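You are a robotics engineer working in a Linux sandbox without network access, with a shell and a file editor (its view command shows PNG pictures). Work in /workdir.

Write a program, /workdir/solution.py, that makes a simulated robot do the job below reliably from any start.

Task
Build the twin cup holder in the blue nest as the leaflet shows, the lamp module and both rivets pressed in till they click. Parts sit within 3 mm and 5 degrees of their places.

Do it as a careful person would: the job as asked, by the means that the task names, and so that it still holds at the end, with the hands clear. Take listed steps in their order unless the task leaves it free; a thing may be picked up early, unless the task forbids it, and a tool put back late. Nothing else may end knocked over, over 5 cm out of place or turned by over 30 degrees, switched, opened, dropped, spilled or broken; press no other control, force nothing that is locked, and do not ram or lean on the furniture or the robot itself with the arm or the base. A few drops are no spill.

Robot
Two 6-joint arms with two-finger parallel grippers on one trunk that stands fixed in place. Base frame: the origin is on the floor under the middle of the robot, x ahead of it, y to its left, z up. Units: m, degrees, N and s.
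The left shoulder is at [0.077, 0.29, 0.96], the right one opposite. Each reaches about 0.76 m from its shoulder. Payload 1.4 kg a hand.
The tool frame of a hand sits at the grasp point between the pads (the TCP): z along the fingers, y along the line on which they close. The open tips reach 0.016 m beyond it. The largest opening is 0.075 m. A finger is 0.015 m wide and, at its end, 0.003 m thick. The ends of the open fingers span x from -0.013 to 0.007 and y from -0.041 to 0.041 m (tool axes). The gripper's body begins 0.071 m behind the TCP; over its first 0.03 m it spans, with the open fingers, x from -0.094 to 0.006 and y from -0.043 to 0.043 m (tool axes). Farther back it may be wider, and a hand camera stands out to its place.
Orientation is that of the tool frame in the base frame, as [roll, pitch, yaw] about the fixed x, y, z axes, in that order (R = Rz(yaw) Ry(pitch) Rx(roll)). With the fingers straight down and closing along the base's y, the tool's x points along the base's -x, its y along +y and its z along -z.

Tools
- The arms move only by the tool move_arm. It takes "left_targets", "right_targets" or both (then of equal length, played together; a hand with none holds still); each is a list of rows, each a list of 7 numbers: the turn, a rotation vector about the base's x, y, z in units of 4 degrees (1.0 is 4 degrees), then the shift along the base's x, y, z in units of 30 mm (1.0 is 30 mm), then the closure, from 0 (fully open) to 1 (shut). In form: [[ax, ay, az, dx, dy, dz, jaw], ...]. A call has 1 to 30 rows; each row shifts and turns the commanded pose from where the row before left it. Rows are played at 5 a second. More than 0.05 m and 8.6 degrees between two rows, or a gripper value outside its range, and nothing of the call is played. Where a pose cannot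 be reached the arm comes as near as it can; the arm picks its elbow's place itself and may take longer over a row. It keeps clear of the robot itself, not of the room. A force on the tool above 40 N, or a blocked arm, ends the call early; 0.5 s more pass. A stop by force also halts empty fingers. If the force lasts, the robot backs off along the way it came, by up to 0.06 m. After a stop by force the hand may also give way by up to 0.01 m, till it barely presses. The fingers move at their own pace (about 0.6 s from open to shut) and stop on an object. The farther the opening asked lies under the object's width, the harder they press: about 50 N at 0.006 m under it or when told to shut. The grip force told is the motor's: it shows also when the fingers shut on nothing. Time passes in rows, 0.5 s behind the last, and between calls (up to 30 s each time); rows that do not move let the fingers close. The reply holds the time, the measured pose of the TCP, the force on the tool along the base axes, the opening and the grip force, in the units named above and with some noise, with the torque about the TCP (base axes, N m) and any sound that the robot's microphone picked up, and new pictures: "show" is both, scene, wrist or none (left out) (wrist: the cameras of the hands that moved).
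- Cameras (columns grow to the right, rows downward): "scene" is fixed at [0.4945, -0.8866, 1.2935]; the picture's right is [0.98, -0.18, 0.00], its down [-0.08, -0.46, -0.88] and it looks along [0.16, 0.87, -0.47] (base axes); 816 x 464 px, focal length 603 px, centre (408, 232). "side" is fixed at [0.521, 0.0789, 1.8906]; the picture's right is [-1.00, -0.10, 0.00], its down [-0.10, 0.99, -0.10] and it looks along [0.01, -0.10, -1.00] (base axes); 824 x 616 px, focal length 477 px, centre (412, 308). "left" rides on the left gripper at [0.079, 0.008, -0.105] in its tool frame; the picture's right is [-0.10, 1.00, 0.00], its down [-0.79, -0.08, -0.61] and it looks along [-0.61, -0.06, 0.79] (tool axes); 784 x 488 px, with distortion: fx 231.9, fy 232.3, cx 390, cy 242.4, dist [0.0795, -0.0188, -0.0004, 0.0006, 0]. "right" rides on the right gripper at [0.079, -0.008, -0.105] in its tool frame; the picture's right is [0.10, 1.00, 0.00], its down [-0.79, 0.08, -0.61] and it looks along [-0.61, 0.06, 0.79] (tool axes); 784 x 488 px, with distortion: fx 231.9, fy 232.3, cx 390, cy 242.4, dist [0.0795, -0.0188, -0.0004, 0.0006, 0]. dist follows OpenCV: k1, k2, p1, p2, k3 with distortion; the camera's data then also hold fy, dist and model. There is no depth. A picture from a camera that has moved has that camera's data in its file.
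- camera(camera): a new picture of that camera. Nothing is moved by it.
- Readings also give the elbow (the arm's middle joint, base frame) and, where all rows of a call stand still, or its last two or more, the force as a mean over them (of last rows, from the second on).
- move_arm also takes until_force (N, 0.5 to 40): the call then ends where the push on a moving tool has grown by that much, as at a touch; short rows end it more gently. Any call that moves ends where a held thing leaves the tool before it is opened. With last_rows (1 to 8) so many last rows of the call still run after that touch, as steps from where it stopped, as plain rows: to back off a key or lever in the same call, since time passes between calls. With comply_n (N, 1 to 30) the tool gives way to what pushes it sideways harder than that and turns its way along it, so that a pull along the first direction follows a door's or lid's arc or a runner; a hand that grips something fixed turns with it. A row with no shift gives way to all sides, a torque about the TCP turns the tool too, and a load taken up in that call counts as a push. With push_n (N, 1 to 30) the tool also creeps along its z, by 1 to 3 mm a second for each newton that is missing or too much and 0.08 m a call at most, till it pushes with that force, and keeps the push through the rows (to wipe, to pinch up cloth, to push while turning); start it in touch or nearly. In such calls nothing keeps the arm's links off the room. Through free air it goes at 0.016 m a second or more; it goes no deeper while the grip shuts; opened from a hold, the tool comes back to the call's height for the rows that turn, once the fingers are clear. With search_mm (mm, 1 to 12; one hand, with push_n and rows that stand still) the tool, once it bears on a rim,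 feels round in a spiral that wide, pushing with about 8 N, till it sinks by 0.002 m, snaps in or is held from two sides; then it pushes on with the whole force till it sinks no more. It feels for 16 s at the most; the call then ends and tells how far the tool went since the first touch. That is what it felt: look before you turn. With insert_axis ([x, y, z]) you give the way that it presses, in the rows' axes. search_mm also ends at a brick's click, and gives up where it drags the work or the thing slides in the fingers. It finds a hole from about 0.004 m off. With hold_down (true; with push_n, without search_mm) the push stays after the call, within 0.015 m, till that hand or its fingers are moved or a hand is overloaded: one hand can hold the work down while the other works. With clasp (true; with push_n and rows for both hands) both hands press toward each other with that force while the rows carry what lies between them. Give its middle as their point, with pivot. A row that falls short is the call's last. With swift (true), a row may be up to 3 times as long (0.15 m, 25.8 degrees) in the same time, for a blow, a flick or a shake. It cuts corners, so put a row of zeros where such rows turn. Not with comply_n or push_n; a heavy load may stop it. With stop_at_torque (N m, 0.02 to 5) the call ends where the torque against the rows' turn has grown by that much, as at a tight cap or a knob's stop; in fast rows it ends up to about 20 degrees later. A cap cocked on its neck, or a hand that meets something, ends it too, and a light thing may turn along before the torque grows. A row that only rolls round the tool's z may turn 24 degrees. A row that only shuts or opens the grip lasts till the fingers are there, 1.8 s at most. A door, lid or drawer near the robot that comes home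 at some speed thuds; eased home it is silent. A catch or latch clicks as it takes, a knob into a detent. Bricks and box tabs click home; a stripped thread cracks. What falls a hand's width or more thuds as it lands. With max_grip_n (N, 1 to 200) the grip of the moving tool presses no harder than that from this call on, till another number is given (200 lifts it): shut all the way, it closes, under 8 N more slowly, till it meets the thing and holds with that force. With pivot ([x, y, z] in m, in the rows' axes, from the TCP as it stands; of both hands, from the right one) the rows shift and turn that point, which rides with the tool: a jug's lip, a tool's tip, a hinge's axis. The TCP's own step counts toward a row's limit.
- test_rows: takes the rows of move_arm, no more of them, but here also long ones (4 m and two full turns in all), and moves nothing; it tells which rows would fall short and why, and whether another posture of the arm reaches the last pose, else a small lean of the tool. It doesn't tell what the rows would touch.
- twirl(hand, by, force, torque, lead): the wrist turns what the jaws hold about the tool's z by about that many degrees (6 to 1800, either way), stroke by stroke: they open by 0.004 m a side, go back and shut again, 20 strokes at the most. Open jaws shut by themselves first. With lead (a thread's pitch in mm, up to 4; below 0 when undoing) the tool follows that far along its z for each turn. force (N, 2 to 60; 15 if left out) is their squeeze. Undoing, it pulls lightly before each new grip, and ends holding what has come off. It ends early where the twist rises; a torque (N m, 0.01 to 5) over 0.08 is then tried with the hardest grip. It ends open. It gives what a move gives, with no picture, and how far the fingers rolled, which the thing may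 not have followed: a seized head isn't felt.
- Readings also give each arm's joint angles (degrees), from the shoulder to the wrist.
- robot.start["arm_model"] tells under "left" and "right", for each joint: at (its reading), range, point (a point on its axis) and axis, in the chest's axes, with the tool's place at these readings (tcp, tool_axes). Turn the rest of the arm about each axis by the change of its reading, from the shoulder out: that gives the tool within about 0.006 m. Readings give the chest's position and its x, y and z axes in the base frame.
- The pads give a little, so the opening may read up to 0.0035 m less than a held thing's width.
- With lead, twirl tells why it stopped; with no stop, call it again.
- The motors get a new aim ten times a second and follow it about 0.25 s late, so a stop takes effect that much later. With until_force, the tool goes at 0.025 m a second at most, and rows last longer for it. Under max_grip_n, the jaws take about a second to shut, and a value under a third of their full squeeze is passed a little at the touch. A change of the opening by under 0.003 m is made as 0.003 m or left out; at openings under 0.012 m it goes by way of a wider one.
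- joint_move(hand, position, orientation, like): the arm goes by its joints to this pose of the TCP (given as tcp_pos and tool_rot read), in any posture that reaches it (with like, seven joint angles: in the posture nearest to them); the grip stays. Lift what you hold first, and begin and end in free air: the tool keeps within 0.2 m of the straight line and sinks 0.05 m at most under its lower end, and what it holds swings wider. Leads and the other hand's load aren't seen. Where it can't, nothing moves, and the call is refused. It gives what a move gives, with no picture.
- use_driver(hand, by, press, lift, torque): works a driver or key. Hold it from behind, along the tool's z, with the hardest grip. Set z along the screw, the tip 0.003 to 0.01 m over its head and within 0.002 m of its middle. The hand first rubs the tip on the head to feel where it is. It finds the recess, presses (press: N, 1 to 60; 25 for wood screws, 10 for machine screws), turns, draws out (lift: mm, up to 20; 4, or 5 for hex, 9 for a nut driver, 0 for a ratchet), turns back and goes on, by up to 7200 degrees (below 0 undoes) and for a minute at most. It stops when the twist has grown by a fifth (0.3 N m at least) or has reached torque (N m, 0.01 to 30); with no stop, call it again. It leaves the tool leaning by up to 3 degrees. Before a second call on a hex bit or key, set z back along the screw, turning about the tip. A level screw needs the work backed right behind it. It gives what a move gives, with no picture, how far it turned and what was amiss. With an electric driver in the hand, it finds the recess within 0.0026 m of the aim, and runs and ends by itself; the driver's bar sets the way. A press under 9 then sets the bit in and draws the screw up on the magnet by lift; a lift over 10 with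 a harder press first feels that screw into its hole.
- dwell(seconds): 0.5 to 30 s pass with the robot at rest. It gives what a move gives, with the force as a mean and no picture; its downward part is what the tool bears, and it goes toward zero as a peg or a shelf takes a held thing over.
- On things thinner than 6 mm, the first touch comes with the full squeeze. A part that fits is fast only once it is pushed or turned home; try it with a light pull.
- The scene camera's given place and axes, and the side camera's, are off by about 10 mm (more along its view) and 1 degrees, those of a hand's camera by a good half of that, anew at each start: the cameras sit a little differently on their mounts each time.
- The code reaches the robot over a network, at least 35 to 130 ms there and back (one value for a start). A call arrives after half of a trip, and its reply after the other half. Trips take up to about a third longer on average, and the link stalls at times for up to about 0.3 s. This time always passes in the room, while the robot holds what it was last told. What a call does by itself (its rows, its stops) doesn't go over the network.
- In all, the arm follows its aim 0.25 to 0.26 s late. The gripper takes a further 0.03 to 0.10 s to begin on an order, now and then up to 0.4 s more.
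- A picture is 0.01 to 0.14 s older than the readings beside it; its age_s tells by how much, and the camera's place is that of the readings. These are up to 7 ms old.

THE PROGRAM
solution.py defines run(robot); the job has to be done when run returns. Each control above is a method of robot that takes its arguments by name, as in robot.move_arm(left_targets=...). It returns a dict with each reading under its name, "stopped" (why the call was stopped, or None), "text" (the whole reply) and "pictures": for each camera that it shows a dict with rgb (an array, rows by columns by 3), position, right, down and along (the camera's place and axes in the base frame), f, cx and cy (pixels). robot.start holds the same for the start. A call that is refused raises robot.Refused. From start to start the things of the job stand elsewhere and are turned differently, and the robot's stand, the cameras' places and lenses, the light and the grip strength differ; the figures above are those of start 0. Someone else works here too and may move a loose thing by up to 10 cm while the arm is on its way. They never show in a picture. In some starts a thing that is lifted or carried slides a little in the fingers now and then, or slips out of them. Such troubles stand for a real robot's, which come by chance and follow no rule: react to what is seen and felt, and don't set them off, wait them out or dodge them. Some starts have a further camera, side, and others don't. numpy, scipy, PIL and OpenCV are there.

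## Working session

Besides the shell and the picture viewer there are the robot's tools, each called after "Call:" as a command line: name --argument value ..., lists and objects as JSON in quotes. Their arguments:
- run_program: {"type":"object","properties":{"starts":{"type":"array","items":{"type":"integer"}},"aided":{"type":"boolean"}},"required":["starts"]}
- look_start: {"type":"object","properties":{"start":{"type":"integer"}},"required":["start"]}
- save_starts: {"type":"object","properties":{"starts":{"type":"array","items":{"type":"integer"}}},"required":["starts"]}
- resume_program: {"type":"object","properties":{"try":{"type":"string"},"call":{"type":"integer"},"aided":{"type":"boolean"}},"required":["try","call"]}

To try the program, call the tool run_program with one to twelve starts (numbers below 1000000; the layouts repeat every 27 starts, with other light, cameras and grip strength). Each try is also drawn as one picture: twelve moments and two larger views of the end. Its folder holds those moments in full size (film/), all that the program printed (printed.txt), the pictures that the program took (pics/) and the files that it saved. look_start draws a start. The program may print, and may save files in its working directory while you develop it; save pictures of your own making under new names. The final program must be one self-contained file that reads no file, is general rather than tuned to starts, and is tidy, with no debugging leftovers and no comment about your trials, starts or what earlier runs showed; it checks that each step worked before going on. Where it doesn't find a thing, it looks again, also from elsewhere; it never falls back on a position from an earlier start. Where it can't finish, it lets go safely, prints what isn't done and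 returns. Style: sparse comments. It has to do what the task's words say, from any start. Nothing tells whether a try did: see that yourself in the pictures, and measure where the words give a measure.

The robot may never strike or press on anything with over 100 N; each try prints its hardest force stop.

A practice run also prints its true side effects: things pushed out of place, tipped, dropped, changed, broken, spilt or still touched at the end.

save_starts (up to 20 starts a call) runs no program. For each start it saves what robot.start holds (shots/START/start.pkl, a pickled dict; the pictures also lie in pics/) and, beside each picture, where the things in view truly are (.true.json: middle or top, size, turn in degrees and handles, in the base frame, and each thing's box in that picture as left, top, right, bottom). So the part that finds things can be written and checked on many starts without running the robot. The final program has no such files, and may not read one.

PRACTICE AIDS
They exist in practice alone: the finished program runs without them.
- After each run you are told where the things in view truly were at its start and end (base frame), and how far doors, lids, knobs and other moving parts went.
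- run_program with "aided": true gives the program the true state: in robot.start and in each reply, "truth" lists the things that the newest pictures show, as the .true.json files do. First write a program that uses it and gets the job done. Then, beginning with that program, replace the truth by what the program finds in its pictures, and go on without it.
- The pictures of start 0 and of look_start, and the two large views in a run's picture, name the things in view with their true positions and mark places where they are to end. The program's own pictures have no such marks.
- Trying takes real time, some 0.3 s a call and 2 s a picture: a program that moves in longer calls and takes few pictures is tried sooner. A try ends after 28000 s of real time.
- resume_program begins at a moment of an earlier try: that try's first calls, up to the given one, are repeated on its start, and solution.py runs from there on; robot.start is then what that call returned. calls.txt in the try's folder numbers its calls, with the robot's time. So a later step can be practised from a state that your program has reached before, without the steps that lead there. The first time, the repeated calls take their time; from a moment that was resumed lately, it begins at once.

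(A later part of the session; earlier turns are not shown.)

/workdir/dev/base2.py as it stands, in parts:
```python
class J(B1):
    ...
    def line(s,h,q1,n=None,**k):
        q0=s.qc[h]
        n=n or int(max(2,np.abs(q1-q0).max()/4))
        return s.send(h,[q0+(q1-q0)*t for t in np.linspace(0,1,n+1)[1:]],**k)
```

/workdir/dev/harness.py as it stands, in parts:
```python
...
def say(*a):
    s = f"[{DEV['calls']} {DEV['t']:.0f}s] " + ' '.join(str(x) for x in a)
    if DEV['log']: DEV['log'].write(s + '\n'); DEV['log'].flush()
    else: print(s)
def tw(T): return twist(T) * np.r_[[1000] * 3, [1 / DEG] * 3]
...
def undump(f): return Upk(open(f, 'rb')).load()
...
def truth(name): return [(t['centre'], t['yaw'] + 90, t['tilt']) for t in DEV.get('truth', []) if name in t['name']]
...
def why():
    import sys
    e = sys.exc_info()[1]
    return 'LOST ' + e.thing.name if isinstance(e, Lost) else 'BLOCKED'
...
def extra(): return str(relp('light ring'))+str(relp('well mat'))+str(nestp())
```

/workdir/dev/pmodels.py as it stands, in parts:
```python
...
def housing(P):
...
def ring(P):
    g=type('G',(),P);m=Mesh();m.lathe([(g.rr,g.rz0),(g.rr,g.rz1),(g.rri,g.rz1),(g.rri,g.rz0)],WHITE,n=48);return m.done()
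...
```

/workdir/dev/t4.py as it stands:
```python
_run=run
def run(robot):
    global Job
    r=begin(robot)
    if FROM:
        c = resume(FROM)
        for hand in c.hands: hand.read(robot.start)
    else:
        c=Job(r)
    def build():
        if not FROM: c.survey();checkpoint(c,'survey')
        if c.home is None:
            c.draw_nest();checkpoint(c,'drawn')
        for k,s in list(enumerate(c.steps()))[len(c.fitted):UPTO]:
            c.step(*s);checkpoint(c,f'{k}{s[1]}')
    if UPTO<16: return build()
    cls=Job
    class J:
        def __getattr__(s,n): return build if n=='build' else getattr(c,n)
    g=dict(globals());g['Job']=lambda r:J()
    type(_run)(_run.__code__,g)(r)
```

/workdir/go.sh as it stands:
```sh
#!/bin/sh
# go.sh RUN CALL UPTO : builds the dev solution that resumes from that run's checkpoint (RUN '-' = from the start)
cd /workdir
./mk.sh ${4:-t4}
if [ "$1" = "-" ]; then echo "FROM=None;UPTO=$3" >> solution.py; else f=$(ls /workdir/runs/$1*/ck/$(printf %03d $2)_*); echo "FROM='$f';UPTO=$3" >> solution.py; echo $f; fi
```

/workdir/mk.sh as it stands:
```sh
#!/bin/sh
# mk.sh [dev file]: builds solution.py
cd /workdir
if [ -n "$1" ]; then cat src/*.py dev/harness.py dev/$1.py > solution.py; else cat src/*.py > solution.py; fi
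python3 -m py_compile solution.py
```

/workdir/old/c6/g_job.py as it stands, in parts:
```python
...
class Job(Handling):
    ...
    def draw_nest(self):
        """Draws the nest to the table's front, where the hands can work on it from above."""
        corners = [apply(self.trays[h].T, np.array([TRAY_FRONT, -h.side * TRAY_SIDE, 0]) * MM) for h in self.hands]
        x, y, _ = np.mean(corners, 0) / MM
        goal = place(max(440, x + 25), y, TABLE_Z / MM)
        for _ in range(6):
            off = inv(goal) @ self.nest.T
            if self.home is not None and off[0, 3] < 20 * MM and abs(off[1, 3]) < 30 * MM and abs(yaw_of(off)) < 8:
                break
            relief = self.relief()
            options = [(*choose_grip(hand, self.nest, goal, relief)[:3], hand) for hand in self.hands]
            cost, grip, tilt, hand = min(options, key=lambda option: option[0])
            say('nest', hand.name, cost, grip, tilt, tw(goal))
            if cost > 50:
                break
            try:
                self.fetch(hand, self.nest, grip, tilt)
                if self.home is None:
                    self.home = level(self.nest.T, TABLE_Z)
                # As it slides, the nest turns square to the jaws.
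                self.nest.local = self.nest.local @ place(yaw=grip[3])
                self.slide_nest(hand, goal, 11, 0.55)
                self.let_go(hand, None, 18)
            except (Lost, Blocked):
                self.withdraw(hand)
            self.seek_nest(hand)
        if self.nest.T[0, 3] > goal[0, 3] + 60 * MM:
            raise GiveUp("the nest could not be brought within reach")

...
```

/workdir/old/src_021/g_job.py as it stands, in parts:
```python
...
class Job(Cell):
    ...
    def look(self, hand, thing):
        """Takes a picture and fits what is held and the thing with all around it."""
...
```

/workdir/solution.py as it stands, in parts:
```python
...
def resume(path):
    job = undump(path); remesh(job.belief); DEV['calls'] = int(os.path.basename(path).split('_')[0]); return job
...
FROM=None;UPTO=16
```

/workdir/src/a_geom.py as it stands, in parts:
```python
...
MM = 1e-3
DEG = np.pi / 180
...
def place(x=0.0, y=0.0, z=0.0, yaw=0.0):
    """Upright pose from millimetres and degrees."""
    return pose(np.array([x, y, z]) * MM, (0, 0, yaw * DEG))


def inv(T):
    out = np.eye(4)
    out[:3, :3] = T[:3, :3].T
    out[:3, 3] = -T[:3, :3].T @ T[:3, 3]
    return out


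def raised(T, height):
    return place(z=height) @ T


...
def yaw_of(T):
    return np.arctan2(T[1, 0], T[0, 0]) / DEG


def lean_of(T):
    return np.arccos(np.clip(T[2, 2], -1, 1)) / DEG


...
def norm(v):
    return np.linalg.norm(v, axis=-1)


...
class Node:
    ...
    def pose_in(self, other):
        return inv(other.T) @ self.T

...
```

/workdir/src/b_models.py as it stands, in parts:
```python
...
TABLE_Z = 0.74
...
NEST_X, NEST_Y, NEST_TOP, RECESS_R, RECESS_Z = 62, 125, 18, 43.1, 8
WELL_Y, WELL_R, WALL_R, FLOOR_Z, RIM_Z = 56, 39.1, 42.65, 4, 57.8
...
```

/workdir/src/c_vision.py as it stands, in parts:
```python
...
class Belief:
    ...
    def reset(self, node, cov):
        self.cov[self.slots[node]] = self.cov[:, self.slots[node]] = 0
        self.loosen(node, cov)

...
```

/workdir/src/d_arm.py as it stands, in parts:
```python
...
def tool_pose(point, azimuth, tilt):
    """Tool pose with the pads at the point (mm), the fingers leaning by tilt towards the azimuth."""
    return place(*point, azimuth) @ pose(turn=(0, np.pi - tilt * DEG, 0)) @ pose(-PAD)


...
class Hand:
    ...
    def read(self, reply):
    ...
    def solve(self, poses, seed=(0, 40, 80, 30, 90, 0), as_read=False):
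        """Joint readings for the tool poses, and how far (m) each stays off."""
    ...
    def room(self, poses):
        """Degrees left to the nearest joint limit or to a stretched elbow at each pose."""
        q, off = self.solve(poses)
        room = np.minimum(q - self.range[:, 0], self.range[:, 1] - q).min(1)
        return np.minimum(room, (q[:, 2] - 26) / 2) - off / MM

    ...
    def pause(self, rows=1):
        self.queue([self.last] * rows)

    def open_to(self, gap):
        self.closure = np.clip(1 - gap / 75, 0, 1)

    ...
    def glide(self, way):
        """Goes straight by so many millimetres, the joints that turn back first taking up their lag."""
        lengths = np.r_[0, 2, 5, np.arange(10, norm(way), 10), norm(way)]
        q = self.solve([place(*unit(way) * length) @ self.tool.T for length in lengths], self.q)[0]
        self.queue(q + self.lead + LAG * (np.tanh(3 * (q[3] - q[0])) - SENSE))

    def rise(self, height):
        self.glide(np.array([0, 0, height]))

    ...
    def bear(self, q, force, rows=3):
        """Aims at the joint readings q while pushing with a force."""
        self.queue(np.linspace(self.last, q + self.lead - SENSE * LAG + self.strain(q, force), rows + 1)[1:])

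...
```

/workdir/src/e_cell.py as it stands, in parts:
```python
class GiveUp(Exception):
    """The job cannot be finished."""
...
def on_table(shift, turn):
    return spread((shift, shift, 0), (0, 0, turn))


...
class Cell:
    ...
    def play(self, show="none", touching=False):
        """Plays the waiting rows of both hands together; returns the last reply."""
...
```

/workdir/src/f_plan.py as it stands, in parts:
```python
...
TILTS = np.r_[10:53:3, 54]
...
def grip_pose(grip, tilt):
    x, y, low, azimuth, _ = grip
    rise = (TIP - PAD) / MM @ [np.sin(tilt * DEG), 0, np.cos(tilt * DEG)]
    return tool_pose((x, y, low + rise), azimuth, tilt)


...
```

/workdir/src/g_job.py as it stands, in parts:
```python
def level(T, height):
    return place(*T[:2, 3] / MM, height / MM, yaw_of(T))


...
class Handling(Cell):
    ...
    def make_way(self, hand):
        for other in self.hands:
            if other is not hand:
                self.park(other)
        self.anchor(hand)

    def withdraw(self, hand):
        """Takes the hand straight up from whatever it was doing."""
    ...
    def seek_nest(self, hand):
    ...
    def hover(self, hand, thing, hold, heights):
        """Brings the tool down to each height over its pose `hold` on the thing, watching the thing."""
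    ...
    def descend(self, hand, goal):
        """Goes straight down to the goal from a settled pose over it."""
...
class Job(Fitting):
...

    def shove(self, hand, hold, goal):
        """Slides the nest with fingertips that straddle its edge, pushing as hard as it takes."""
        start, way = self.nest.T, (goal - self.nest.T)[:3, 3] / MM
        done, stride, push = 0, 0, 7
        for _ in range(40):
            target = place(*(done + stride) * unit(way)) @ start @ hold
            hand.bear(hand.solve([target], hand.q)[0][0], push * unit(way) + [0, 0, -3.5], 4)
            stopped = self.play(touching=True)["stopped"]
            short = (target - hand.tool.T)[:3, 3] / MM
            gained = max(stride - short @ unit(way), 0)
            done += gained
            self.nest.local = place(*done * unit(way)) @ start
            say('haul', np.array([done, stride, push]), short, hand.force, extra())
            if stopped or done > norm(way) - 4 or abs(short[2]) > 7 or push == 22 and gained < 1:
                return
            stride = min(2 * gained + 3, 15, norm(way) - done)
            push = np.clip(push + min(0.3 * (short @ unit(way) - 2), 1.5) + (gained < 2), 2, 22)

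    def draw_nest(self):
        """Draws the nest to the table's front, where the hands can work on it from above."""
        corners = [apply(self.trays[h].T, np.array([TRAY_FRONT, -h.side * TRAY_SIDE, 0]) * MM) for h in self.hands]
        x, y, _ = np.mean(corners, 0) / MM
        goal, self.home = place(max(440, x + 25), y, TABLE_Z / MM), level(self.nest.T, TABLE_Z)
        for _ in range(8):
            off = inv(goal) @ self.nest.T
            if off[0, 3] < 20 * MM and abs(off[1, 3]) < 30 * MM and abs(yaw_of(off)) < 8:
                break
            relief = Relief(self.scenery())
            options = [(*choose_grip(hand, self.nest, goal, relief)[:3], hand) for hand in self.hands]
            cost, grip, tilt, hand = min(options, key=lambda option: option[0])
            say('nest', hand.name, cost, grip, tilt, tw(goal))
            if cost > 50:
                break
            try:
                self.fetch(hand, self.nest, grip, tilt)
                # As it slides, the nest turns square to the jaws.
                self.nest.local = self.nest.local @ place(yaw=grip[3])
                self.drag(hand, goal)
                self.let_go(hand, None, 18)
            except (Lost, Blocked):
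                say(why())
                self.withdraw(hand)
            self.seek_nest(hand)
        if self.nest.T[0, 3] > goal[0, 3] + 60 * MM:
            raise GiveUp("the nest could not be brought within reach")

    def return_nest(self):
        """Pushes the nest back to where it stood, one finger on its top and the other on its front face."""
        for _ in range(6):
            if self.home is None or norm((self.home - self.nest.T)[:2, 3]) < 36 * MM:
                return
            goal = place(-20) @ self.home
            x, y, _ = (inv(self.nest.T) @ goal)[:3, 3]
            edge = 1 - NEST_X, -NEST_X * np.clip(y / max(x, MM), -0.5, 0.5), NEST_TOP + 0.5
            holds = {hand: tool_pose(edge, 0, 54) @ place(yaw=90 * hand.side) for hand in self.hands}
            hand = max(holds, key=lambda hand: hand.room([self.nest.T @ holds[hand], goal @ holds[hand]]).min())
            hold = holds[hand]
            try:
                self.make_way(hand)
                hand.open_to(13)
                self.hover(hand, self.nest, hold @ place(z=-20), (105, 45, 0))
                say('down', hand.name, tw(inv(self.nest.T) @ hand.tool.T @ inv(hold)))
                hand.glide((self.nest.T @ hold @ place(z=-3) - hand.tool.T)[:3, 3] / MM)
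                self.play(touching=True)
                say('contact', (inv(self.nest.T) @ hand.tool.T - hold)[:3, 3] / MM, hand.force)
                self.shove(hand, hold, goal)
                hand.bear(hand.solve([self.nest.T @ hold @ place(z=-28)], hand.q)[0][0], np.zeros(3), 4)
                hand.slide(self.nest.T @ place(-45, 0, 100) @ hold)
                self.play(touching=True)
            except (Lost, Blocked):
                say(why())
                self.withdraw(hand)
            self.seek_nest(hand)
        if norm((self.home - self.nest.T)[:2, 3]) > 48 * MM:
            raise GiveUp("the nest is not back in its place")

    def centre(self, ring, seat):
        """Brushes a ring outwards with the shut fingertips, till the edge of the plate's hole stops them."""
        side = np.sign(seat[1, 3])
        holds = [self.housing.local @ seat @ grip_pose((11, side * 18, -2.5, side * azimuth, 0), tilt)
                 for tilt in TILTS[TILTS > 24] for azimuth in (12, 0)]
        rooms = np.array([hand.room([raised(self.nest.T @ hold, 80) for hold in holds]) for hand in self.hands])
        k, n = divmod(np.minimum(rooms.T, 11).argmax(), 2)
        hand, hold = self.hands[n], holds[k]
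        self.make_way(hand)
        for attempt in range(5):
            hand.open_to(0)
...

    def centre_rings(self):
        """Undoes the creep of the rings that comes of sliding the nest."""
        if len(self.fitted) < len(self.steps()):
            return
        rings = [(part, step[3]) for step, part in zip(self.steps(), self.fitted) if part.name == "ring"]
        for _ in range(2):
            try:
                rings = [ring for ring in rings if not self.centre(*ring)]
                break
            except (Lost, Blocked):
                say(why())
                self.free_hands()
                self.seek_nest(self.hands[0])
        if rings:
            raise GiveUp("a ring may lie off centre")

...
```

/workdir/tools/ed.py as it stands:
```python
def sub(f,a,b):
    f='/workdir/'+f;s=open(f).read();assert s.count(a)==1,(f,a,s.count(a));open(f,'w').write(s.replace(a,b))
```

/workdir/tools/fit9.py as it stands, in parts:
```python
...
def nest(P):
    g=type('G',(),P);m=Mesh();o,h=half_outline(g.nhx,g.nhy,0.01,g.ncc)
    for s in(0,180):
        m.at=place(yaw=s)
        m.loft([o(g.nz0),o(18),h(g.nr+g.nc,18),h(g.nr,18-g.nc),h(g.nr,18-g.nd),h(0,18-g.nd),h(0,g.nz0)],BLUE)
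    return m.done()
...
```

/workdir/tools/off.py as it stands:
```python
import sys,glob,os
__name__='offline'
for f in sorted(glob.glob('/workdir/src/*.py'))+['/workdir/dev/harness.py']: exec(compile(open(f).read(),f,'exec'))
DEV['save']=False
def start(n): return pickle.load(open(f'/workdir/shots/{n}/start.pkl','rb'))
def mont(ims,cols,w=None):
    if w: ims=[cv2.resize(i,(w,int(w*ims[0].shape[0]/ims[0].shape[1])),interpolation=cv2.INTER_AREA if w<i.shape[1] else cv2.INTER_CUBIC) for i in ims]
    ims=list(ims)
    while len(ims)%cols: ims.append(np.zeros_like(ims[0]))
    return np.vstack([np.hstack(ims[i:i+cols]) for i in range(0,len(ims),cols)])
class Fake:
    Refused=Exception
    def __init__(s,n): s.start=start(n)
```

```bash
cd /workdir && for s in 12 13 16; do echo "== $s"; grep "nest at\|\] nest " runs/037_start$s/log.txt | head -4 | cut -c1-140; n=$(grep -n CHECKPOINT runs/037_start$s/log.txt | tail -1 | cut -d: -f1); tail -n +$n runs/037_start$s/log.txt | grep  "haul\|nest at\|down\|STOP\|CENTRE" | sed 's/\[\[\([^,]*\), \([^,]*\),[^]]*\], \[\([^,]*\), \([^,]*\),[^]]*\]\]\[\[.*\]\]\[(/ r \2 \4 (/; s/  */ /g' | cut -c1-150 | sed '/CENTRE/,$d' | head -36; done
```

```text
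== 12
[6 11s] nest left 7.7368964245009835 (-5, 0, 9, 0, 25.5) 52 [471.72  88.61 740.     0.     0.     0.  ]
[24 50s] nest at [475.    92.35 740.     0.     0.     0.66]
[263 650s] nest at [528.73  95.16 740.     0.     0.     2.48]
[287 698s] nest at [667.42 108.   740.     0.     0.    18.83]
[249 626s] down left [-16.47 1.47 10.67 0.11 0.01 0.16]
[251 629s] haul [0 0 7] [0.56 1.99 1.24] [-5.2 -0.1 4.7] r 56.0 -55.0 ([0.476, 0.099], -89.0)]
[252 630s] haul [0. 3. 7.53] [3.15 1.7 1.24] [-9.1 0.9 3.5] r 56.0 -55.0 ([0.476, 0.099], -89.0)]
[253 632s] haul [0.34 3. 8.84] [2.75 1.4 0.93] [-10.2 0.4 3.7] r 56.0 -55.0 ([0.476, 0.099], -89.0)]
[254 633s] haul [ 0.73 3.69 10.04] [3.39 1.31 0.94] [-12.4 1.5 5.2] r 56.0 -55.0 ([0.476, 0.099], -89.0)]
[255 635s] haul [ 2.13 3.77 11.43] [2.52 2.39 0.54] [-11.5 0.5 3.4] r 56.0 -55.0 ([0.478, 0.099], -89.0)]
[256 636s] haul [ 8.74 5.81 12.54] [-0.44 5.72 -0.02] [-11.4 2.1 1.2] r 56.0 -54.0 ([0.484, 0.099], -89.0)]
[257 637s] haul [21.43 15. 11.7 ] [2.78 7.39 0.45] [-11.4 2.4 3.2] r 55.0 -54.0 ([0.496, 0.1], -89.0)]
[258 639s] haul [40.79 15. 11.79] [-3.9 7.15 -5.22] [-9.3 0.7 2.8] r 54.0 -55.1 ([0.516, 0.1], -88.0)]
[259 641s] haul [49.55 15. 9.88] [ 6.79 8.51 -0.35] [-9.6 3.8 0.3] r 53.0 -55.1 ([0.524, 0.101], -88.0)]
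[260 642s] STOPPED stopped in row 4 (left hand): the force on the tool passed its limit at 40 N (the readings are from after the stop); the commanded 
[260 642s] haul [54.85 15. 11.15] [10.34 9.67 -0.13] [-1.5 -1. 0. ] r 53.1 -54.0 ([0.531, 0.101], -88.0)]
[263 650s] nest at [528.73 95.16 740. 0. 0. 2.48]
[268 666s] down left [-15.95 -1.17 13.48 -0.21 -0.35 -0.18]
[270 669s] haul [0 0 7] [0.53 3.26 1.16] [-9.7 2.2 3.8] r 53.1 -54.0 ([0.531, 0.101], -88.0)]
[271 671s] haul [0.22 3. 7.47] [3.05 2.95 1.48] [-14.1 4.1 7.6] r 53.1 -54.0 ([0.531, 0.101], -88.0)]
[272 672s] haul [0.74 3.45 8.7 ] [3.22 3.06 1.1 ] [-12.6 2.9 4.4] r 53.1 -54.0 ([0.531, 0.101], -88.0)]
[273 674s] haul [2.1 4.03 9.98] [2.98 3.46 0.6 ] [-12.1 1.1 2.9] r 53.1 -54.0 ([0.532, 0.101], -88.0)]
[274 676s] haul [ 7.76 5.73 11.18] [ 0.8 7.89 -0.66] [-11.4 1.6 3.1] r 53.1 -54.0 ([0.538, 0.101], -88.0)]
[275 677s] haul [18.6 14.3 10.61] [ 4.36 9.85 -0.34] [-14.5 0.5 6.2] r 53.1 -54.0 ([0.548, 0.101], -88.0)]
[276 678s] haul [31.84 15. 11.04] [ 2.91 12.59 -0.5 ] [-14.9 2.2 5.7] r 53.1 -54.1 ([0.561, 0.101], -87.0)]
[277 680s] haul [44.8 15. 10.97] [ 3.33 14.1 -0.66] [-13.2 1.5 4.1] r 53.1 -54.0 ([0.573, 0.102], -87.0)]
[278 681s] haul [58.27 15. 10.99] [ 2.86 14.71 -0.61] [-20.2 2.6 10.6] r 54.1 -54.1 ([0.586, 0.102], -86.0)]
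[279 683s] haul [71.88 15. 10.84] [ 2.86 16.26 -0.85] [-19.6 2.2 9.6] r 53.2 -54.1 ([0.599, 0.103], -85.0)]
[280 684s] haul [84.3 15. 10.66] [ 4.2 17.81 -0.69] [-16. 1.5 5.2] r 53.2 -55.2 ([0.611, 0.104], -85.0)]
[281 685s] haul [98.63 15. 10.83] [ 2.46 19.76 -0.94] [-15.1 2.1 4.6] r 53.5 -54.3 ([0.624, 0.105], -83.0)]
[282 687s] haul [111.21 15. 10.44] [ 4.36 21.41 -1.06] [-14.7 1.1 3.7] r 53.6 -54.4 ([0.636, 0.106], -82.0)]
[283 689s] haul [129.94 15. 10.56] [-2.21 16.94 -1.95] [-11.8 1.7 3.7] r 53.6 -54.3 ([0.653, 0.109], -77.0)]
[284 690s] haul [150.53 15. 8.84] [-4.26 15.04 -1.31] [-14.2 3.7 5.2] r 53.1 -54.7 ([0.67, 0.114], -71.0)]
[287 698s] nest at [667.42 108. 740. 0. 0. 18.83]
[292 714s] down left [-16.45 -0.9 12.3 -0.16 -0.02 -0.05]
[294 718s] haul [35.23 0. 7. ] [-4.72 35.79 0.23] [0.1 0.7 1.3] r 53.1 -54.7 ([0.67, 0.114], -71.0)]
[297 725s] nest at [667.53 107.91 740. 0. 0. 18.87]
[301 738s] down left [-14.87 -0.81 12.39 -0.13 -0.02 -0.08]
[303 742s] haul [32.4 0. 7. ] [-3.73 33.11 0.95] [-6.5 5.8 3.9] r 53.1 -54.7 ([0.67, 0.114], -71.0)]
[306 749s] nest at [667.69 107.9 740. 0. 0. 18.87]
== 13
[6 10s] nest right 8.111077815061902 (-5, 0, 9, 6, 25.5) 52 [462.96  -9.41 740.     0.     0.     0.  ]
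[23 48s] nest at [468.13 -14.5  740.     0.     0.     0.06]
[282 691s] nest at [627.34 -25.52 740.     0.     0.   -13.2 ]
[292 719s] nest at [627.77 -25.61 740.     0.     0.   -13.16]
[259 654s] down right [-15.43 0.24 11.52 -0.15 -0.12 -0.12]
[261 658s] haul [0 0 7] [ 0.23 -0.74 0.93] [-5.3 -2.1 2.6] r 57.0 -55.0 ([0.464, -0.02], -91.0)]
[262 659s] haul [0.57 3. 7.45] [ 2.52 -0.86 1.72] [-9.3 -3.3 3.9] r 57.0 -55.0 ([0.464, -0.02], -91.0)]
[263 661s] haul [0.97 4.14 8.58] [ 3.83 -0.68 1.61] [-10.5 -2. 4.5] r 57.0 -55.0 ([0.464, -0.02], -91.0)]
[264 662s] haul [ 1.24 3.79 10.1 ] [ 3.58 -0.48 1.52] [-12.5 -3.5 3.8] r 57.0 -55.0 ([0.464, -0.02], -91.0)]
[265 664s] haul [ 3.76 3.55 11.55] [ 1.28 -2.49 1.41] [-13. -3. 3.2] r 56.0 -54.0 ([0.466, -0.02], -90.0)]
[266 665s] haul [ 9.38 8.03 11.27] [ 2.92 -5.23 1.27] [-14.3 -3.6 6. ] r 56.0 -54.0 ([0.471, -0.02], -90.0)]
[267 667s] haul [21.63 14.25 11.39] [ 2.78 -8.15 0.31] [-13.1 -2.2 3.8] r 56.0 -54.0 ([0.483, -0.019], -90.0)]
[268 668s] haul [31.73 15. 11.39] [ 5.7 -8.19 0.04] [-16. -4.2 7.5] r 54.0 -55.0 ([0.493, -0.02], -90.0)]
[269 670s] haul [44.3 15. 12.26] [ 3.03 -6.16 -0.23] [-12.4 -3.2 3. ] r 54.0 -54.0 ([0.505, -0.02], -90.0)]
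[270 671s] haul [57.5 15. 12.39] [ 2.85 -10.9 0.01] [-11.2 -5.5 3.2] r 54.0 -54.0 ([0.518, -0.02], -91.0)]
[271 672s] haul [70.45 15. 12.33] [ 2.77 -7.58 -0.55] [-12.5 -5.3 3.8] r 53.0 -54.0 ([0.531, -0.02], -91.0)]
[272 674s] haul [84.41 15. 12.34] [ 2.07 -10.67 -0.4 ] [-13.9 -5.8 3.9] r 53.0 -55.0 ([0.544, -0.02], -91.0)]
[273 675s] haul [96.71 15. 12.05] [ 3.71 -10.47 -0.57] [-12.9 -2.3 3.6] r 54.0 -54.1 ([0.556, -0.02], -92.0)]
[274 677s] haul [109.99 15. 12.26] [ 3. -13.33 -0.62] [-12.6 -1.5 4.2] r 53.0 -55.1 ([0.569, -0.021], -93.0)]
[275 678s] haul [124.53 15. 12.18] [ 1.85 -14.5 -0.47] [-18.6 -5.6 7.1] r 53.1 -54.1 ([0.582, -0.022], -94.0)]
[276 680s] haul [138.48 15. 11.72] [ 2.66 -16.74 -0.61] [-15.1 -3.1 4.5] r 53.2 -54.3 ([0.595, -0.023], -96.0)]
[277 681s] haul [152.03 15. 11.43] [ 3.28 -19.13 -0.65] [-11.8 -1.9 2.6] r 53.5 -54.7 ([0.606, -0.025], -98.0)]
[278 682s] haul [164.57 15. 11.27] [ 4.63 -22.69 -0.68] [-18.1 -5.9 4.4] r 53.0 -54.9 ([0.616, -0.026], -101.0)]
[279 684s] haul [178.34 14.86 11.41] [ 3.71 -27.45 -0.91] [-15.5 -4. 3.6] r 53.4 -54.6 ([0.626, -0.029], -103.0)]
[282 691s] nest at [627.34 -25.52 740. 0. 0. -13.2 ]
[286 707s] down right [-16.03 -0.68 13.81 0.45 -0.04 0.04]
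[288 710s] haul [25.9 0. 7. ] [ -3.54 -28.78 -0.43] [-3.8 -5.1 2.5] r 53.4 -54.8 ([0.626, -0.029], -104.0)]
[289 712s] haul [34.85 5.16 2. ] [ 7.41 -9.5 1.51] [-8.1 -5.9 5.9] r 53.4 -54.8 ([0.626, -0.029], -104.0)]
[292 719s] nest at [627.77 -25.61 740. 0. 0. -13.16]
[297 736s] down right [-15.9 0.61 13.08 0.12 -0.15 -0.1 ]
[299 740s] haul [31.19 0. 7. ] [ -2.56 -35.53 0.33] [-4.2 -5.2 2.7] r 53.4 -54.8 ([0.626, -0.029], -104.0)]
[302 747s] nest at [628.09 -25.38 740. 0. 0. -13.17]
[306 762s] down right [-15.78 -1.07 10.06 -0.06 0.01 0.01]
[308 766s] haul [30.05 0. 7. ] [ -3.13 -33.72 -0.48] [-4.8 -4.9 2.9] r 53.4 -54.8 ([0.626, -0.029], -104.0)]
[311 773s] nest at [628.2 -25.19 740. 0. 0. -13.15]
[316 790s] down right [-15.79 0.87 10.69 0.3 -0.04 -0.09]
[318 794s] haul [30.75 0. 7. ] [ -4.23 -33.84 -0.64] [-0.3 -1.2 0.7] r 53.4 -54.8 ([0.626, -0.029], -104.0)]
[321 801s] nest at [628.39 -25.19 740. 0. 0. -13.17]
[325 816s] down right [-15.09 -0.74 13.09 0.35 -0.05 -0.27]
[327 819s] haul [30.69 0. 7. ] [ -2.61 -34.72 0.4 ] [-0.7 -0.8 1.3] r 53.4 -54.8 ([0.626, -0.029], -104.0)]
== 16
[6 11s] nest right 6.132742260523143 (-5, 0, 9, 0, 25.5) 49 [459.53 -15.96 740.     0.     0.     0.  ]
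[22 45s] nest at [458.5  -11.   740.     0.     0.     1.21]
[260 610s] nest at [624.67  -2.24 740.     0.     0.    12.37]
[272 642s] nest at [625.18  -2.13 740.     0.     0.    12.34]
[237 574s] down right [-16.31 -1.7 12.51 0.26 -0.22 -0.17]
[239 578s] haul [1.06 0. 7. ] [-0.4 4.37 1.47] [-5.9 -1.1 2.5] r 56.0 -55.0 ([0.457, -0.01], -89.0)]
[240 579s] haul [2.06 5.12 7.08] [4.78 4.01 1.68] [-10.7 -1.5 4.6] r 56.0 -55.0 ([0.457, -0.01], -89.0)]
[241 580s] haul [2.42 5. 8.72] [5.33 4.23 1.68] [-12.2 -2.5 6.4] r 56.0 -55.0 ([0.457, -0.01], -89.0)]
[242 582s] haul [ 3.82 3.73 10.51] [3.15 5.15 1.37] [-10.4 0.6 5.2] r 56.0 -54.0 ([0.458, -0.01], -89.0)]
[243 583s] haul [ 9.6 5.79 11.61] [1.35 8.77 1.46] [-12.1 0. 4.2] r 55.0 -54.0 ([0.464, -0.01], -89.0)]
[244 584s] haul [19.21 14.57 11.01] [6.16 7.42 1.56] [-15. -2.8 7.1] r 55.0 -54.0 ([0.473, -0.01], -89.0)]
[245 586s] haul [31.22 15. 11.9 ] [4.47 9.46 1.37] [-13.1 -4. 5. ] r 55.0 -54.0 ([0.484, -0.01], -89.0)]
[246 587s] haul [43.87 15. 12.2 ] [ 4.07 11.11 1.06] [-14.8 -1.3 7.8] r 55.0 -55.0 ([0.496, -0.01], -89.0)]
[247 589s] haul [56.99 15. 12.3 ] [ 3.69 11.66 1.47] [-15.9 -3.1 8.3] r 55.0 -55.0 ([0.509, -0.01], -89.0)]
[248 590s] haul [69.69 15. 12.27] [ 3.89 10.22 1.09] [-16. -3.2 7.8] r 55.0 -54.0 ([0.522, -0.01], -89.0)]
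[249 591s] haul [83.01 15. 12.36] [ 3.47 11.57 0.99] [-13. -2.9 4.5] r 55.0 -54.0 ([0.535, -0.01], -88.0)]
[250 593s] haul [96.04 15. 12.26] [ 3.66 10.87 1.2 ] [-14.7 -2.6 5.7] r 54.1 -55.0 ([0.547, -0.009], -88.0)]
[251 594s] haul [108.93 15. 12.25] [ 3.84 11.15 1.31] [-15.8 -4.8 5.3] r 54.1 -55.0 ([0.56, -0.009], -87.0)]
[252 596s] haul [122.46 15. 12.28] [ 3.37 12.34 1.33] [-12.1 -3.2 4.5] r 55.1 -54.1 ([0.573, -0.009], -87.0)]
[253 597s] haul [135.61 15. 12.12] [ 3.67 11.72 0.95] [-14.5 -3.1 5.3] r 54.2 -55.1 ([0.585, -0.008], -86.0)]
[254 598s] haul [150.43 15. 12.08] [ 2.46 14.84 1.05] [-11.4 -2.8 3.1] r 55.2 -54.2 ([0.599, -0.008], -85.0)]
[255 600s] haul [164.82 15. 11.53] [ 3. 15.61 1.06] [-15.7 -4. 6. ] r 54.5 -55.3 ([0.612, -0.006], -83.0)]
[256 601s] haul [182.74 15. 11.12] [ 0.06 19.72 1.2 ] [-16. -5.1 5.9] r 55.1 -54.9 ([0.626, -0.005], -79.0)]
[257 602s] haul [186.13 4.55 9.64] [ 4.13 19.28 1.2 ] [-14.8 -3.1 5.5] r 54.1 -55.1 ([0.629, -0.004], -79.0)]
[260 610s] nest at [624.67 -2.24 740. 0. 0. 12.37]
[266 630s] down right [-17.41 -1.01 11.56 0.01 0.33 -0.13]
[268 633s] haul [25.38 0. 7. ] [-2.62 26.43 2.34] [-8.3 -2.5 7.2] r 54.3 -54.9 ([0.629, -0.004], -79.0)]
[269 635s] haul [34.58 12.93 2. ] [ 6.71 -1.24 3. ] [-7.3 2.5 5. ] r 54.3 -54.9 ([0.629, -0.004], -79.0)]
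[272 642s] nest at [625.18 -2.13 740. 0. 0. 12.34]
[277 659s] down right [-16.02 0.58 13.58 0.09 -0.28 -0.08]
[279 662s] haul [25.78 0. 7. ] [-2.87 26.65 1.83] [-3.5 3.8 5. ] r 54.1 -54.9 ([0.63, -0.004], -78.0)]
[280 664s] haul [35.55 12.39 2. ] [ 6.08 -0.36 2.9 ] [-2.8 3. 4.6] r 54.1 -54.9 ([0.63, -0.004], -78.0)]
[283 671s] nest at [625.67 -1.99 740. 0. 0. 12.34]
[287 685s] down right [-17.85 -0.75 11.45 -0.07 0.17 -0.01]
[289 688s] haul [26.06 0. 7. ] [-3.3 26.69 2.62] [-7.2 2.2 6.7] r 54.1 -54.9 ([0.63, -0.004], -78.0)]
[290 690s] haul [36.94 12.08 2. ] [5.1 0.71 3.28] [-1.9 4.9 3.8] r 54.1 -55.1 ([0.63, -0.004], -78.0)]
[293 697s] nest at [626.02 -1.98 740. 0. 0. 12.39]
[300 719s] down right [-15.87 0.04 11.94 -0.15 0.03 0.23]
[302 722s] haul [23.31 0. 7. ] [-2.07 24.16 2.31] [-3.9 3.5 5.8] r 54.3 -54.9 ([0.63, -0.005], -78.0)]
[303 724s] haul [35.29 14.71 2. ] [ 6.12 -0.58 2.48] [-2.5 6.7 3.8] r 54.3 -54.9 ([0.63, -0.005], -78.0)]
```

```bash
cd /workdir && python3 - <<'E'
import json,glob
exec(open('/workdir/tools/off.py').read())
for d in sorted(glob.glob('runs/037_*')):
    seq=[]
    for l in open(d+'/truth.txt'):
        c,t=json.loads(l)
        n=[x for x in t if 'nest' in x['name']]
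        if n and c<12 and (not seq or seq[-1][1]!=n[0]['centre'][:2]): seq.append((c,n[0]['centre'][:2],n[0]['yaw']))
    job=undump(glob.glob(d+'/ck/*drawn*')[0])
    print(d[5:],seq[:3],'home',tw(job.home)[[0,1,5]].round(0),'drawn',tw(job.nest.T)[[0,1,5]].round(0))
E
sed -n '/^def housing_mesh/,/^def mat_mesh/p' src/b_models.py; sed -n 1,14p src/b_models.py;  sed -n '/^def jaw_mesh/,/^def palm/p' src/b_models.py
```

```text
037_start1 [(1, [0.598, -0.003], -72.0)] home [600.   1.  19.] drawn [447.  -8.  -0.]
037_start11 [(1, [0.534, -0.016], -99.0)] home [529. -12.  -8.] drawn [459.  -7.  -2.]
037_start12 [(1, [0.692, 0.096], -82.0)] home [697.  82.   6.] drawn [475.  92.   1.]
037_start13 [(1, [0.668, -0.013], -91.0)] home [665.   0.   1.] drawn [468. -14.   0.]
037_start16 [(1, [0.647, -0.014], -82.0)] home [660. -37.   5.] drawn [459. -11.   1.]
037_start2 [(1, [0.681, 0.002], -106.0)] home [676.  -5. -17.] drawn [471.  -7.  -0.]
037_start21 [(1, [0.625, 0.0], -96.0)] home [614.   6.  -5.] drawn [445.  15.  -1.]
037_start23 [(1, [0.655, 0.082], -91.0), (9, [0.713, 0.073], -104.0)] home [645.  90.   0.] drawn [455.  84.  -0.]
037_start26 [(1, [0.64, 0.14], -90.0)] home [639. 151.   1.] drawn [465. 151.   1.]
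037_start4 [(1, [0.616, 0.005], -98.0)] home [623.  -8. -10.] drawn [443. -10.  -0.]
037_start7 [(1, [0.666, -0.004], -85.0)] home [671.   0.   5.] drawn [466.   6.   1.]
037_start9 [(1, [0.59, -0.06], -90.0)] home [597. -56.   0.] drawn [445. -57.   1.]
def housing_mesh():
    mesh = Mesh()
    for yaw in (0, 180):
        for angle in POCKET_ANGLES:
            mesh.at = place(yaw=yaw) @ place(y=WELL_Y, yaw=angle)
            mesh.lathe([(WALL_R, 30), (WALL_R, RIM_Z), (WELL_R, RIM_Z), (WELL_R, 30)], BLACK, n=11, arc=(9.5, 110.5))
            mesh.box(54.1, 56.9, -13.4, 13.4, POCKET_Z - 2, RIM_Z, BLACK)
            mesh.box(WELL_R + 1, 56.9, -13.4, 13.4, POCKET_Z - 2, POCKET_Z, BLACK)
            for s in (-1, 1):
                mesh.box(WELL_R - 0.5, 56.9, s * 10.6, s * 13.4, POCKET_Z - 2, RIM_Z, BLACK)
        mesh.at = place(yaw=yaw)
        mesh.lathe([(0, 0), (WALL_R, 0), (WALL_R, 30), (WELL_R, 30), (WELL_R, FLOOR_Z), (0, FLOOR_Z)],
                   BLACK, y=WELL_Y, n=36)
        mesh.box(9.35, 47, -13.9, 13.9, 40, RIM_Z, BLACK)
        mesh.box(-9.35, 9.35, 5.33, 13.9, 40, RIM_Z, BLACK)
        mesh.lathe([(6.85, RIM_Z), (6.85, POST_Z), (3.2, POST_Z), (3.2, RIM_Z)], BLACK, x=BOSS_X, n=14)
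        for x in (-43, 43):
            mesh.lathe([(0, 30), (4.9, 30), (4.9, POST_Z), (0, POST_Z)], BLACK, x=x, y=97.1, n=12)
            mesh.hull([(x * t + s * np.sign(x), WELL_Y + 41.1 * t - s, z) for t in (0.7, 0.95) for s in (-1.1, 1.1)
                       for z in (30, 55.6)], BLACK)
        mesh.lathe([(0, POST_Z), (2.4, POST_Z), (2.4, 71.5), (1.2, 73), (0, 73)], BLACK, x=-43, y=97.1, n=10)
    mesh.box(-9.35, 9.35, -5.33, 5.33, 40, 45, BLACK)
    return mesh.done()


def mat_mesh(squash=1.0):


# Shapes in millimetres: x points away from the robot, y along the holder, z up from the face a part rests on.
TABLE_Z = 0.74
TRAY_TOP, TRAY_FRONT, TRAY_BACK, TRAY_SIDE = 22, -252, 64, 130
NEST_X, NEST_Y, NEST_TOP, RECESS_R, RECESS_Z = 62, 125, 18, 43.1, 8
WELL_Y, WELL_R, WALL_R, FLOOR_Z, RIM_Z = 56, 39.1, 42.65, 4, 57.8
POCKET_R, POCKET_Z, POCKET_ANGLES = 48.4, 24, (90, 210, 330)
BOSS_X, POST_Z, PLATE_THICK = 38, 68, 8

WOOD, WALL, TRAY, BLUE = (185, 150, 112), (100, 90, 80), (118, 124, 113), (45, 85, 160)
BLACK, GREY, WHITE, RUBBER = (40, 40, 41), (148, 143, 141), (222, 215, 210), (94, 91, 90)
ORANGE, GREEN, STEEL, BEIGE = (175, 68, 34), (64, 134, 76), (64, 60, 56), (200, 180, 140)

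def jaw_mesh(side):
    """One finger of a gripper in tool axes, its pad at y = 0."""
    sections = ((-60, -66, 3.5, 26.4), (-48.7, -56.8, 3.16, 23.2), (-33.7, -43, 2.29, 16.95), (-17.7, -29.5, 1.27, 10),
                (-5.7, -23.8, 0.56, 6.38), (4.3, -14.6, 0.05, 4.85), (16, -4.6, 0.1, 2.75))
    rings = [np.array([(back, inner, z), (6.4, inner, z), (6.4, outer, z), (back, inner + 1, z)])[::side] * [1, side, 1]
             for z, back, inner, outer in sections]
    mesh = Mesh()
    mesh.loft([np.tile(rings[0].mean(0), (4, 1))] + rings + [np.tile(rings[-1].mean(0), (4, 1))], STEEL)
    return mesh.done()


def palm_mesh():
```

```bash
cd /workdir && cat > /tmp/e.py <<'E'
exec(open('/workdir/tools/ed.py').read())
s=open('src/g_job.py').read()
a=s.index('    def shove(self');b=s.index('    def draw_nest(self')
s=s[:a]+'''    def shove(self, hand, hold, goal):
        """Slides the nest with fingertips that straddle its edge, steering it by where along the edge they push."""
        stride, push = 0, 7
        for _ in range(40):
            start, (x, y, _) = self.nest.T, (goal - self.nest.T)[:3, 3] / MM
            if x < 4:
                return
            course = np.clip(np.arctan2(y, max(x, 70)) / DEG, -8, 8)
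            aside = (hand.tool.pose_in(self.nest) - hold)[1, 3] / MM
            aside += np.clip(np.clip(4 * (yaw_of(start) - course), -35, 35) - aside, -12, 12)
            target = start @ place(min(stride, x), aside) @ hold
            hand.bear(hand.solve([target], hand.q)[0][0], push * start[:3, 0] + [0, 0, -3.5], 4)
            stopped = self.play(touching=True)["stopped"]
            short = (target - hand.tool.T)[:3, 3] / MM @ start[:3, :3]
            gained = max(min(stride, x) - short[0], 0)
            self.nest.local = start @ place(gained)
            say('haul', np.array([x, y, yaw_of(start), course, aside, stride, push]).round(1), short.round(1), extra())
            if stopped or abs(short[2]) > 7 or push == 22 and gained < 1:
                return
            if gained > 3:
                self.belief.reset(self.nest, on_table(3, 2))
                self.look(hand, self.nest)
            stride = min(2 * gained + 3, 15)
            push = np.clip(push + min(0.3 * (short[0] - 2), 1.5) + (gained < 2), 2, 22)

'''+s[b:]
a=s.index('    def return_nest(self');b=s.index('    def centre_rings(self')
s=s[:a]+'''    def return_nest(self):
        """Pushes the nest back to where it was taken from, one finger on its top and the other on its front face."""
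        if self.home is None:
            return
        goal = place(-20) @ self.home
        holds = {hand: tool_pose((1 - NEST_X, 0, NEST_TOP + 0.5), 0, 54) @ place(yaw=90 * hand.side)
                 for hand in self.hands}
        for _ in range(5):
            if (goal - self.nest.T)[0, 3] < 12 * MM:
                break
            hand = max(holds, key=lambda hand: hand.room([self.nest.T @ holds[hand], goal @ holds[hand]]).min())
            try:
                self.make_way(hand)
                hand.open_to(13)
                self.hover(hand, self.nest, holds[hand] @ place(z=-20), (105, 45, 0))
                hand.glide((self.nest.T @ holds[hand] @ place(z=-3) - hand.tool.T)[:3, 3] / MM)
                self.play(touching=True)
                say('contact', hand.name, (inv(self.nest.T) @ hand.tool.T - holds[hand])[:3, 3] / MM, hand.force)
                self.shove(hand, holds[hand], goal)
            except (Lost, Blocked):
                say(why())
            hand.bear(hand.solve([hand.tool.T @ place(z=-35)], hand.q)[0][0], np.zeros(3), 4)
            self.play(touching=True)
            self.withdraw(hand)
            self.seek_nest(hand)
        say('HOME', tw(self.home), tw(self.nest.T))
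        if norm((self.home - self.nest.T)[:2, 3]) > 48 * MM:
            raise GiveUp("the nest is not back in its place")

    def centre(self, ring, seat):
        """Pinches the plate's end, so that the finger in the hole draws the ring under it into line."""
        holds = [self.housing.local @ grip_pose((tilt / 7, np.copysign(106, seat[1, 3]), RIM_Z + 2, 0, 25), tilt)
                 for tilt in TILTS]
        rooms = np.array([hand.room([raised(self.nest.T @ hold, 75) for hold in holds]) for hand in self.hands])
        k, n = divmod(np.minimum(rooms.T, 12).argmax(), 2)
        hand, hold = self.hands[n], holds[k]
        self.make_way(hand)
        hand.open_to(46)
        for attempt in range(4):
            self.belief.reset(ring, on_table(2, 0))
            self.hover(hand, self.nest, hold, (52, 22))
            say('CENTRE', hand.name, 180 - lean_of(hand.tool.T), tw(inv(seat) @ ring.local)[:3], extra())
            centred = norm((inv(seat) @ ring.local)[:2, 3]) < (1.6 + 0.25 * attempt) * MM
            if centred or attempt == 3:
                hand.rise(30)
                return centred
            self.descend(hand, self.nest.T @ hold)
            for gap in (21, 46):
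                hand.open_to(gap)
                hand.pause(2)
                self.play(touching=True)
                say('pinch', hand.gap, (hand.tool.pose_in(self.nest) - hold)[:3, 3] / MM, extra())
            hand.rise(45)
            self.play(touching=True)

'''+s[b:]
open('src/g_job.py','w').write(s)
sub('src/g_job.py','''        goal, self.home = place(max(440, x + 25), y, TABLE_Z / MM), level(self.nest.T, TABLE_Z)
''','''        goal = place(max(440, x + 25), y, TABLE_Z / MM)
''')
sub('src/g_job.py','''                # As it slides, the nest turns square to the jaws.
''','''                if self.home is None:
                    self.home = level(self.nest.T, TABLE_Z)
                # As it slides, the nest turns square to the jaws.
''')
E
python3 /tmp/e.py && sed -i 's/        if c.home is None:/        if not c.fitted and (not FROM or "survey" in FROM):/' dev/t4.py && ./go.sh 037_start16 230 16; ls runs/037_start16/ck runs/037_start12/ck runs/037_start13/ck runs/037_start2/ck | grep 14r
```

```text
242_14rivet.pkl
252_14rivet.pkl
231_14rivet.pkl
242_14rivet.pklls: cannot access '/workdir/runs/037_start16*/ck/230_*': No such file or directory
```

```bash
cd /workdir && python3 - <<'E'
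s=open('dev/t4.py').read()
s=s.replace("""        c = resume(FROM)
""","""        def off(f):
            j=undump(f);return sum(norm(h.reading[:3,3]-robot.start[h.name+'_tcp_pos']) for h in j.hands)
        import glob
        c = resume(min(glob.glob(FROM),key=off))
""")
open('dev/t4.py','w').write(s)
E
cat > goall.sh <<'E'
#!/bin/sh
# goall.sh RUNS TAG : dev solution resuming from whichever matching checkpoint fits robot.start
cd /workdir; ./mk.sh t4; echo "FROM='/workdir/runs/$1/ck/*$2.pkl';UPTO=16" >> solution.py
E
chmod +x goall.sh; ./goall.sh '037*' 14rivet; for s in 12 13 16 2; do ls runs/037_start$s/ck/*14r*; done
```

```text
runs/037_start12/ck/242_14rivet.pkl
runs/037_start13/ck/252_14rivet.pkl
runs/037_start16/ck/231_14rivet.pkl
runs/037_start2/ck/242_14rivet.pkl
```

Call:
resume_program --try "037_start12" --call 242 --aided true

```text
start 12: the program ran to its end; ended at 810 s after 97 calls; force stops 0; side effects: none; picture: runs/038_start12/film.png
truly, at the start (base frame, m): assembly nest middle [0.692, 0.096, 0.749], turned -82.0 degrees; holder housing middle [0.685, 0.409, 0.798], turned -86.0 degrees; trim plate middle [0.69, -0.215, 0.773], turned -95.0 degrees; well mat middle [0.545, 0.485, 0.774], turned -86.0 degrees; light ring middle [0.553, 0.375, 0.773], turned -86.0 degrees; centring finger middle [0.453, 0.481, 0.774], turned -86.0 degrees; centring finger middle [0.457, 0.427, 0.774], turned -86.0 degrees; centring finger middle [0.461, 0.372, 0.774], turned -86.0 degrees; well mat middle [0.565, -0.116, 0.774], turned -95.0 degrees; light ring middle [0.555, -0.227, 0.773], turned -95.0 degrees; centring finger middle [0.473, -0.105, 0.774], turned -95.0 degrees; centring finger middle [0.468, -0.16, 0.774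], turned -95.0 degrees; centring finger middle [0.463, -0.215, 0.774], turned -95.0 degrees; push rivet middle [0.56, 0.289, 0.758], turned -86.0 degrees; push rivet middle [0.547, -0.313, 0.758], turned -95.0 degrees; lamp module middle [0.464, -0.28, 0.761], turned -95.0 degrees
truly, at the end (base frame, m): assembly nest middle [0.671, 0.088, 0.749], turned -96.0 degrees; holder housing middle [0.671, 0.087, 0.784], turned -96.0 degrees; trim plate middle [0.672, 0.087, 0.82], turned -96.0 degrees; well mat middle [0.675, 0.143, 0.764], turned -95.0 degrees; light ring middle [0.676, 0.144, 0.81], turned -96.0 degrees; centring finger middle [0.71, 0.118, 0.794], turned -126.0 degrees; centring finger middle [0.638, 0.125, 0.794], turned 114.0 degrees; centring finger middle [0.68, 0.185, 0.794], turned -6.0 degrees; well mat middle [0.664, 0.032, 0.764], turned -95.0 degrees; light ring middle [0.666, 0.03, 0.81], turned -4.0 degrees; centring finger middle [0.631, 0.057, 0.794], turned 54.0 degrees; centring finger middle [0.704, 0.049, 0.794], turned -66.0 degrees; centring finger middle [0.661, -0.011, 0.794], turned 174.0 degrees; push rivet middle [0.709, 0.083, 0.821], turned -126.0 degrees; push rivet middle [0.633, 0.091, 0.821], turned -51.0 degrees; lamp module middle [0.671, 0.087, 0.805], turned -96.0 degrees
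Not done: a ring may lie off centre
```

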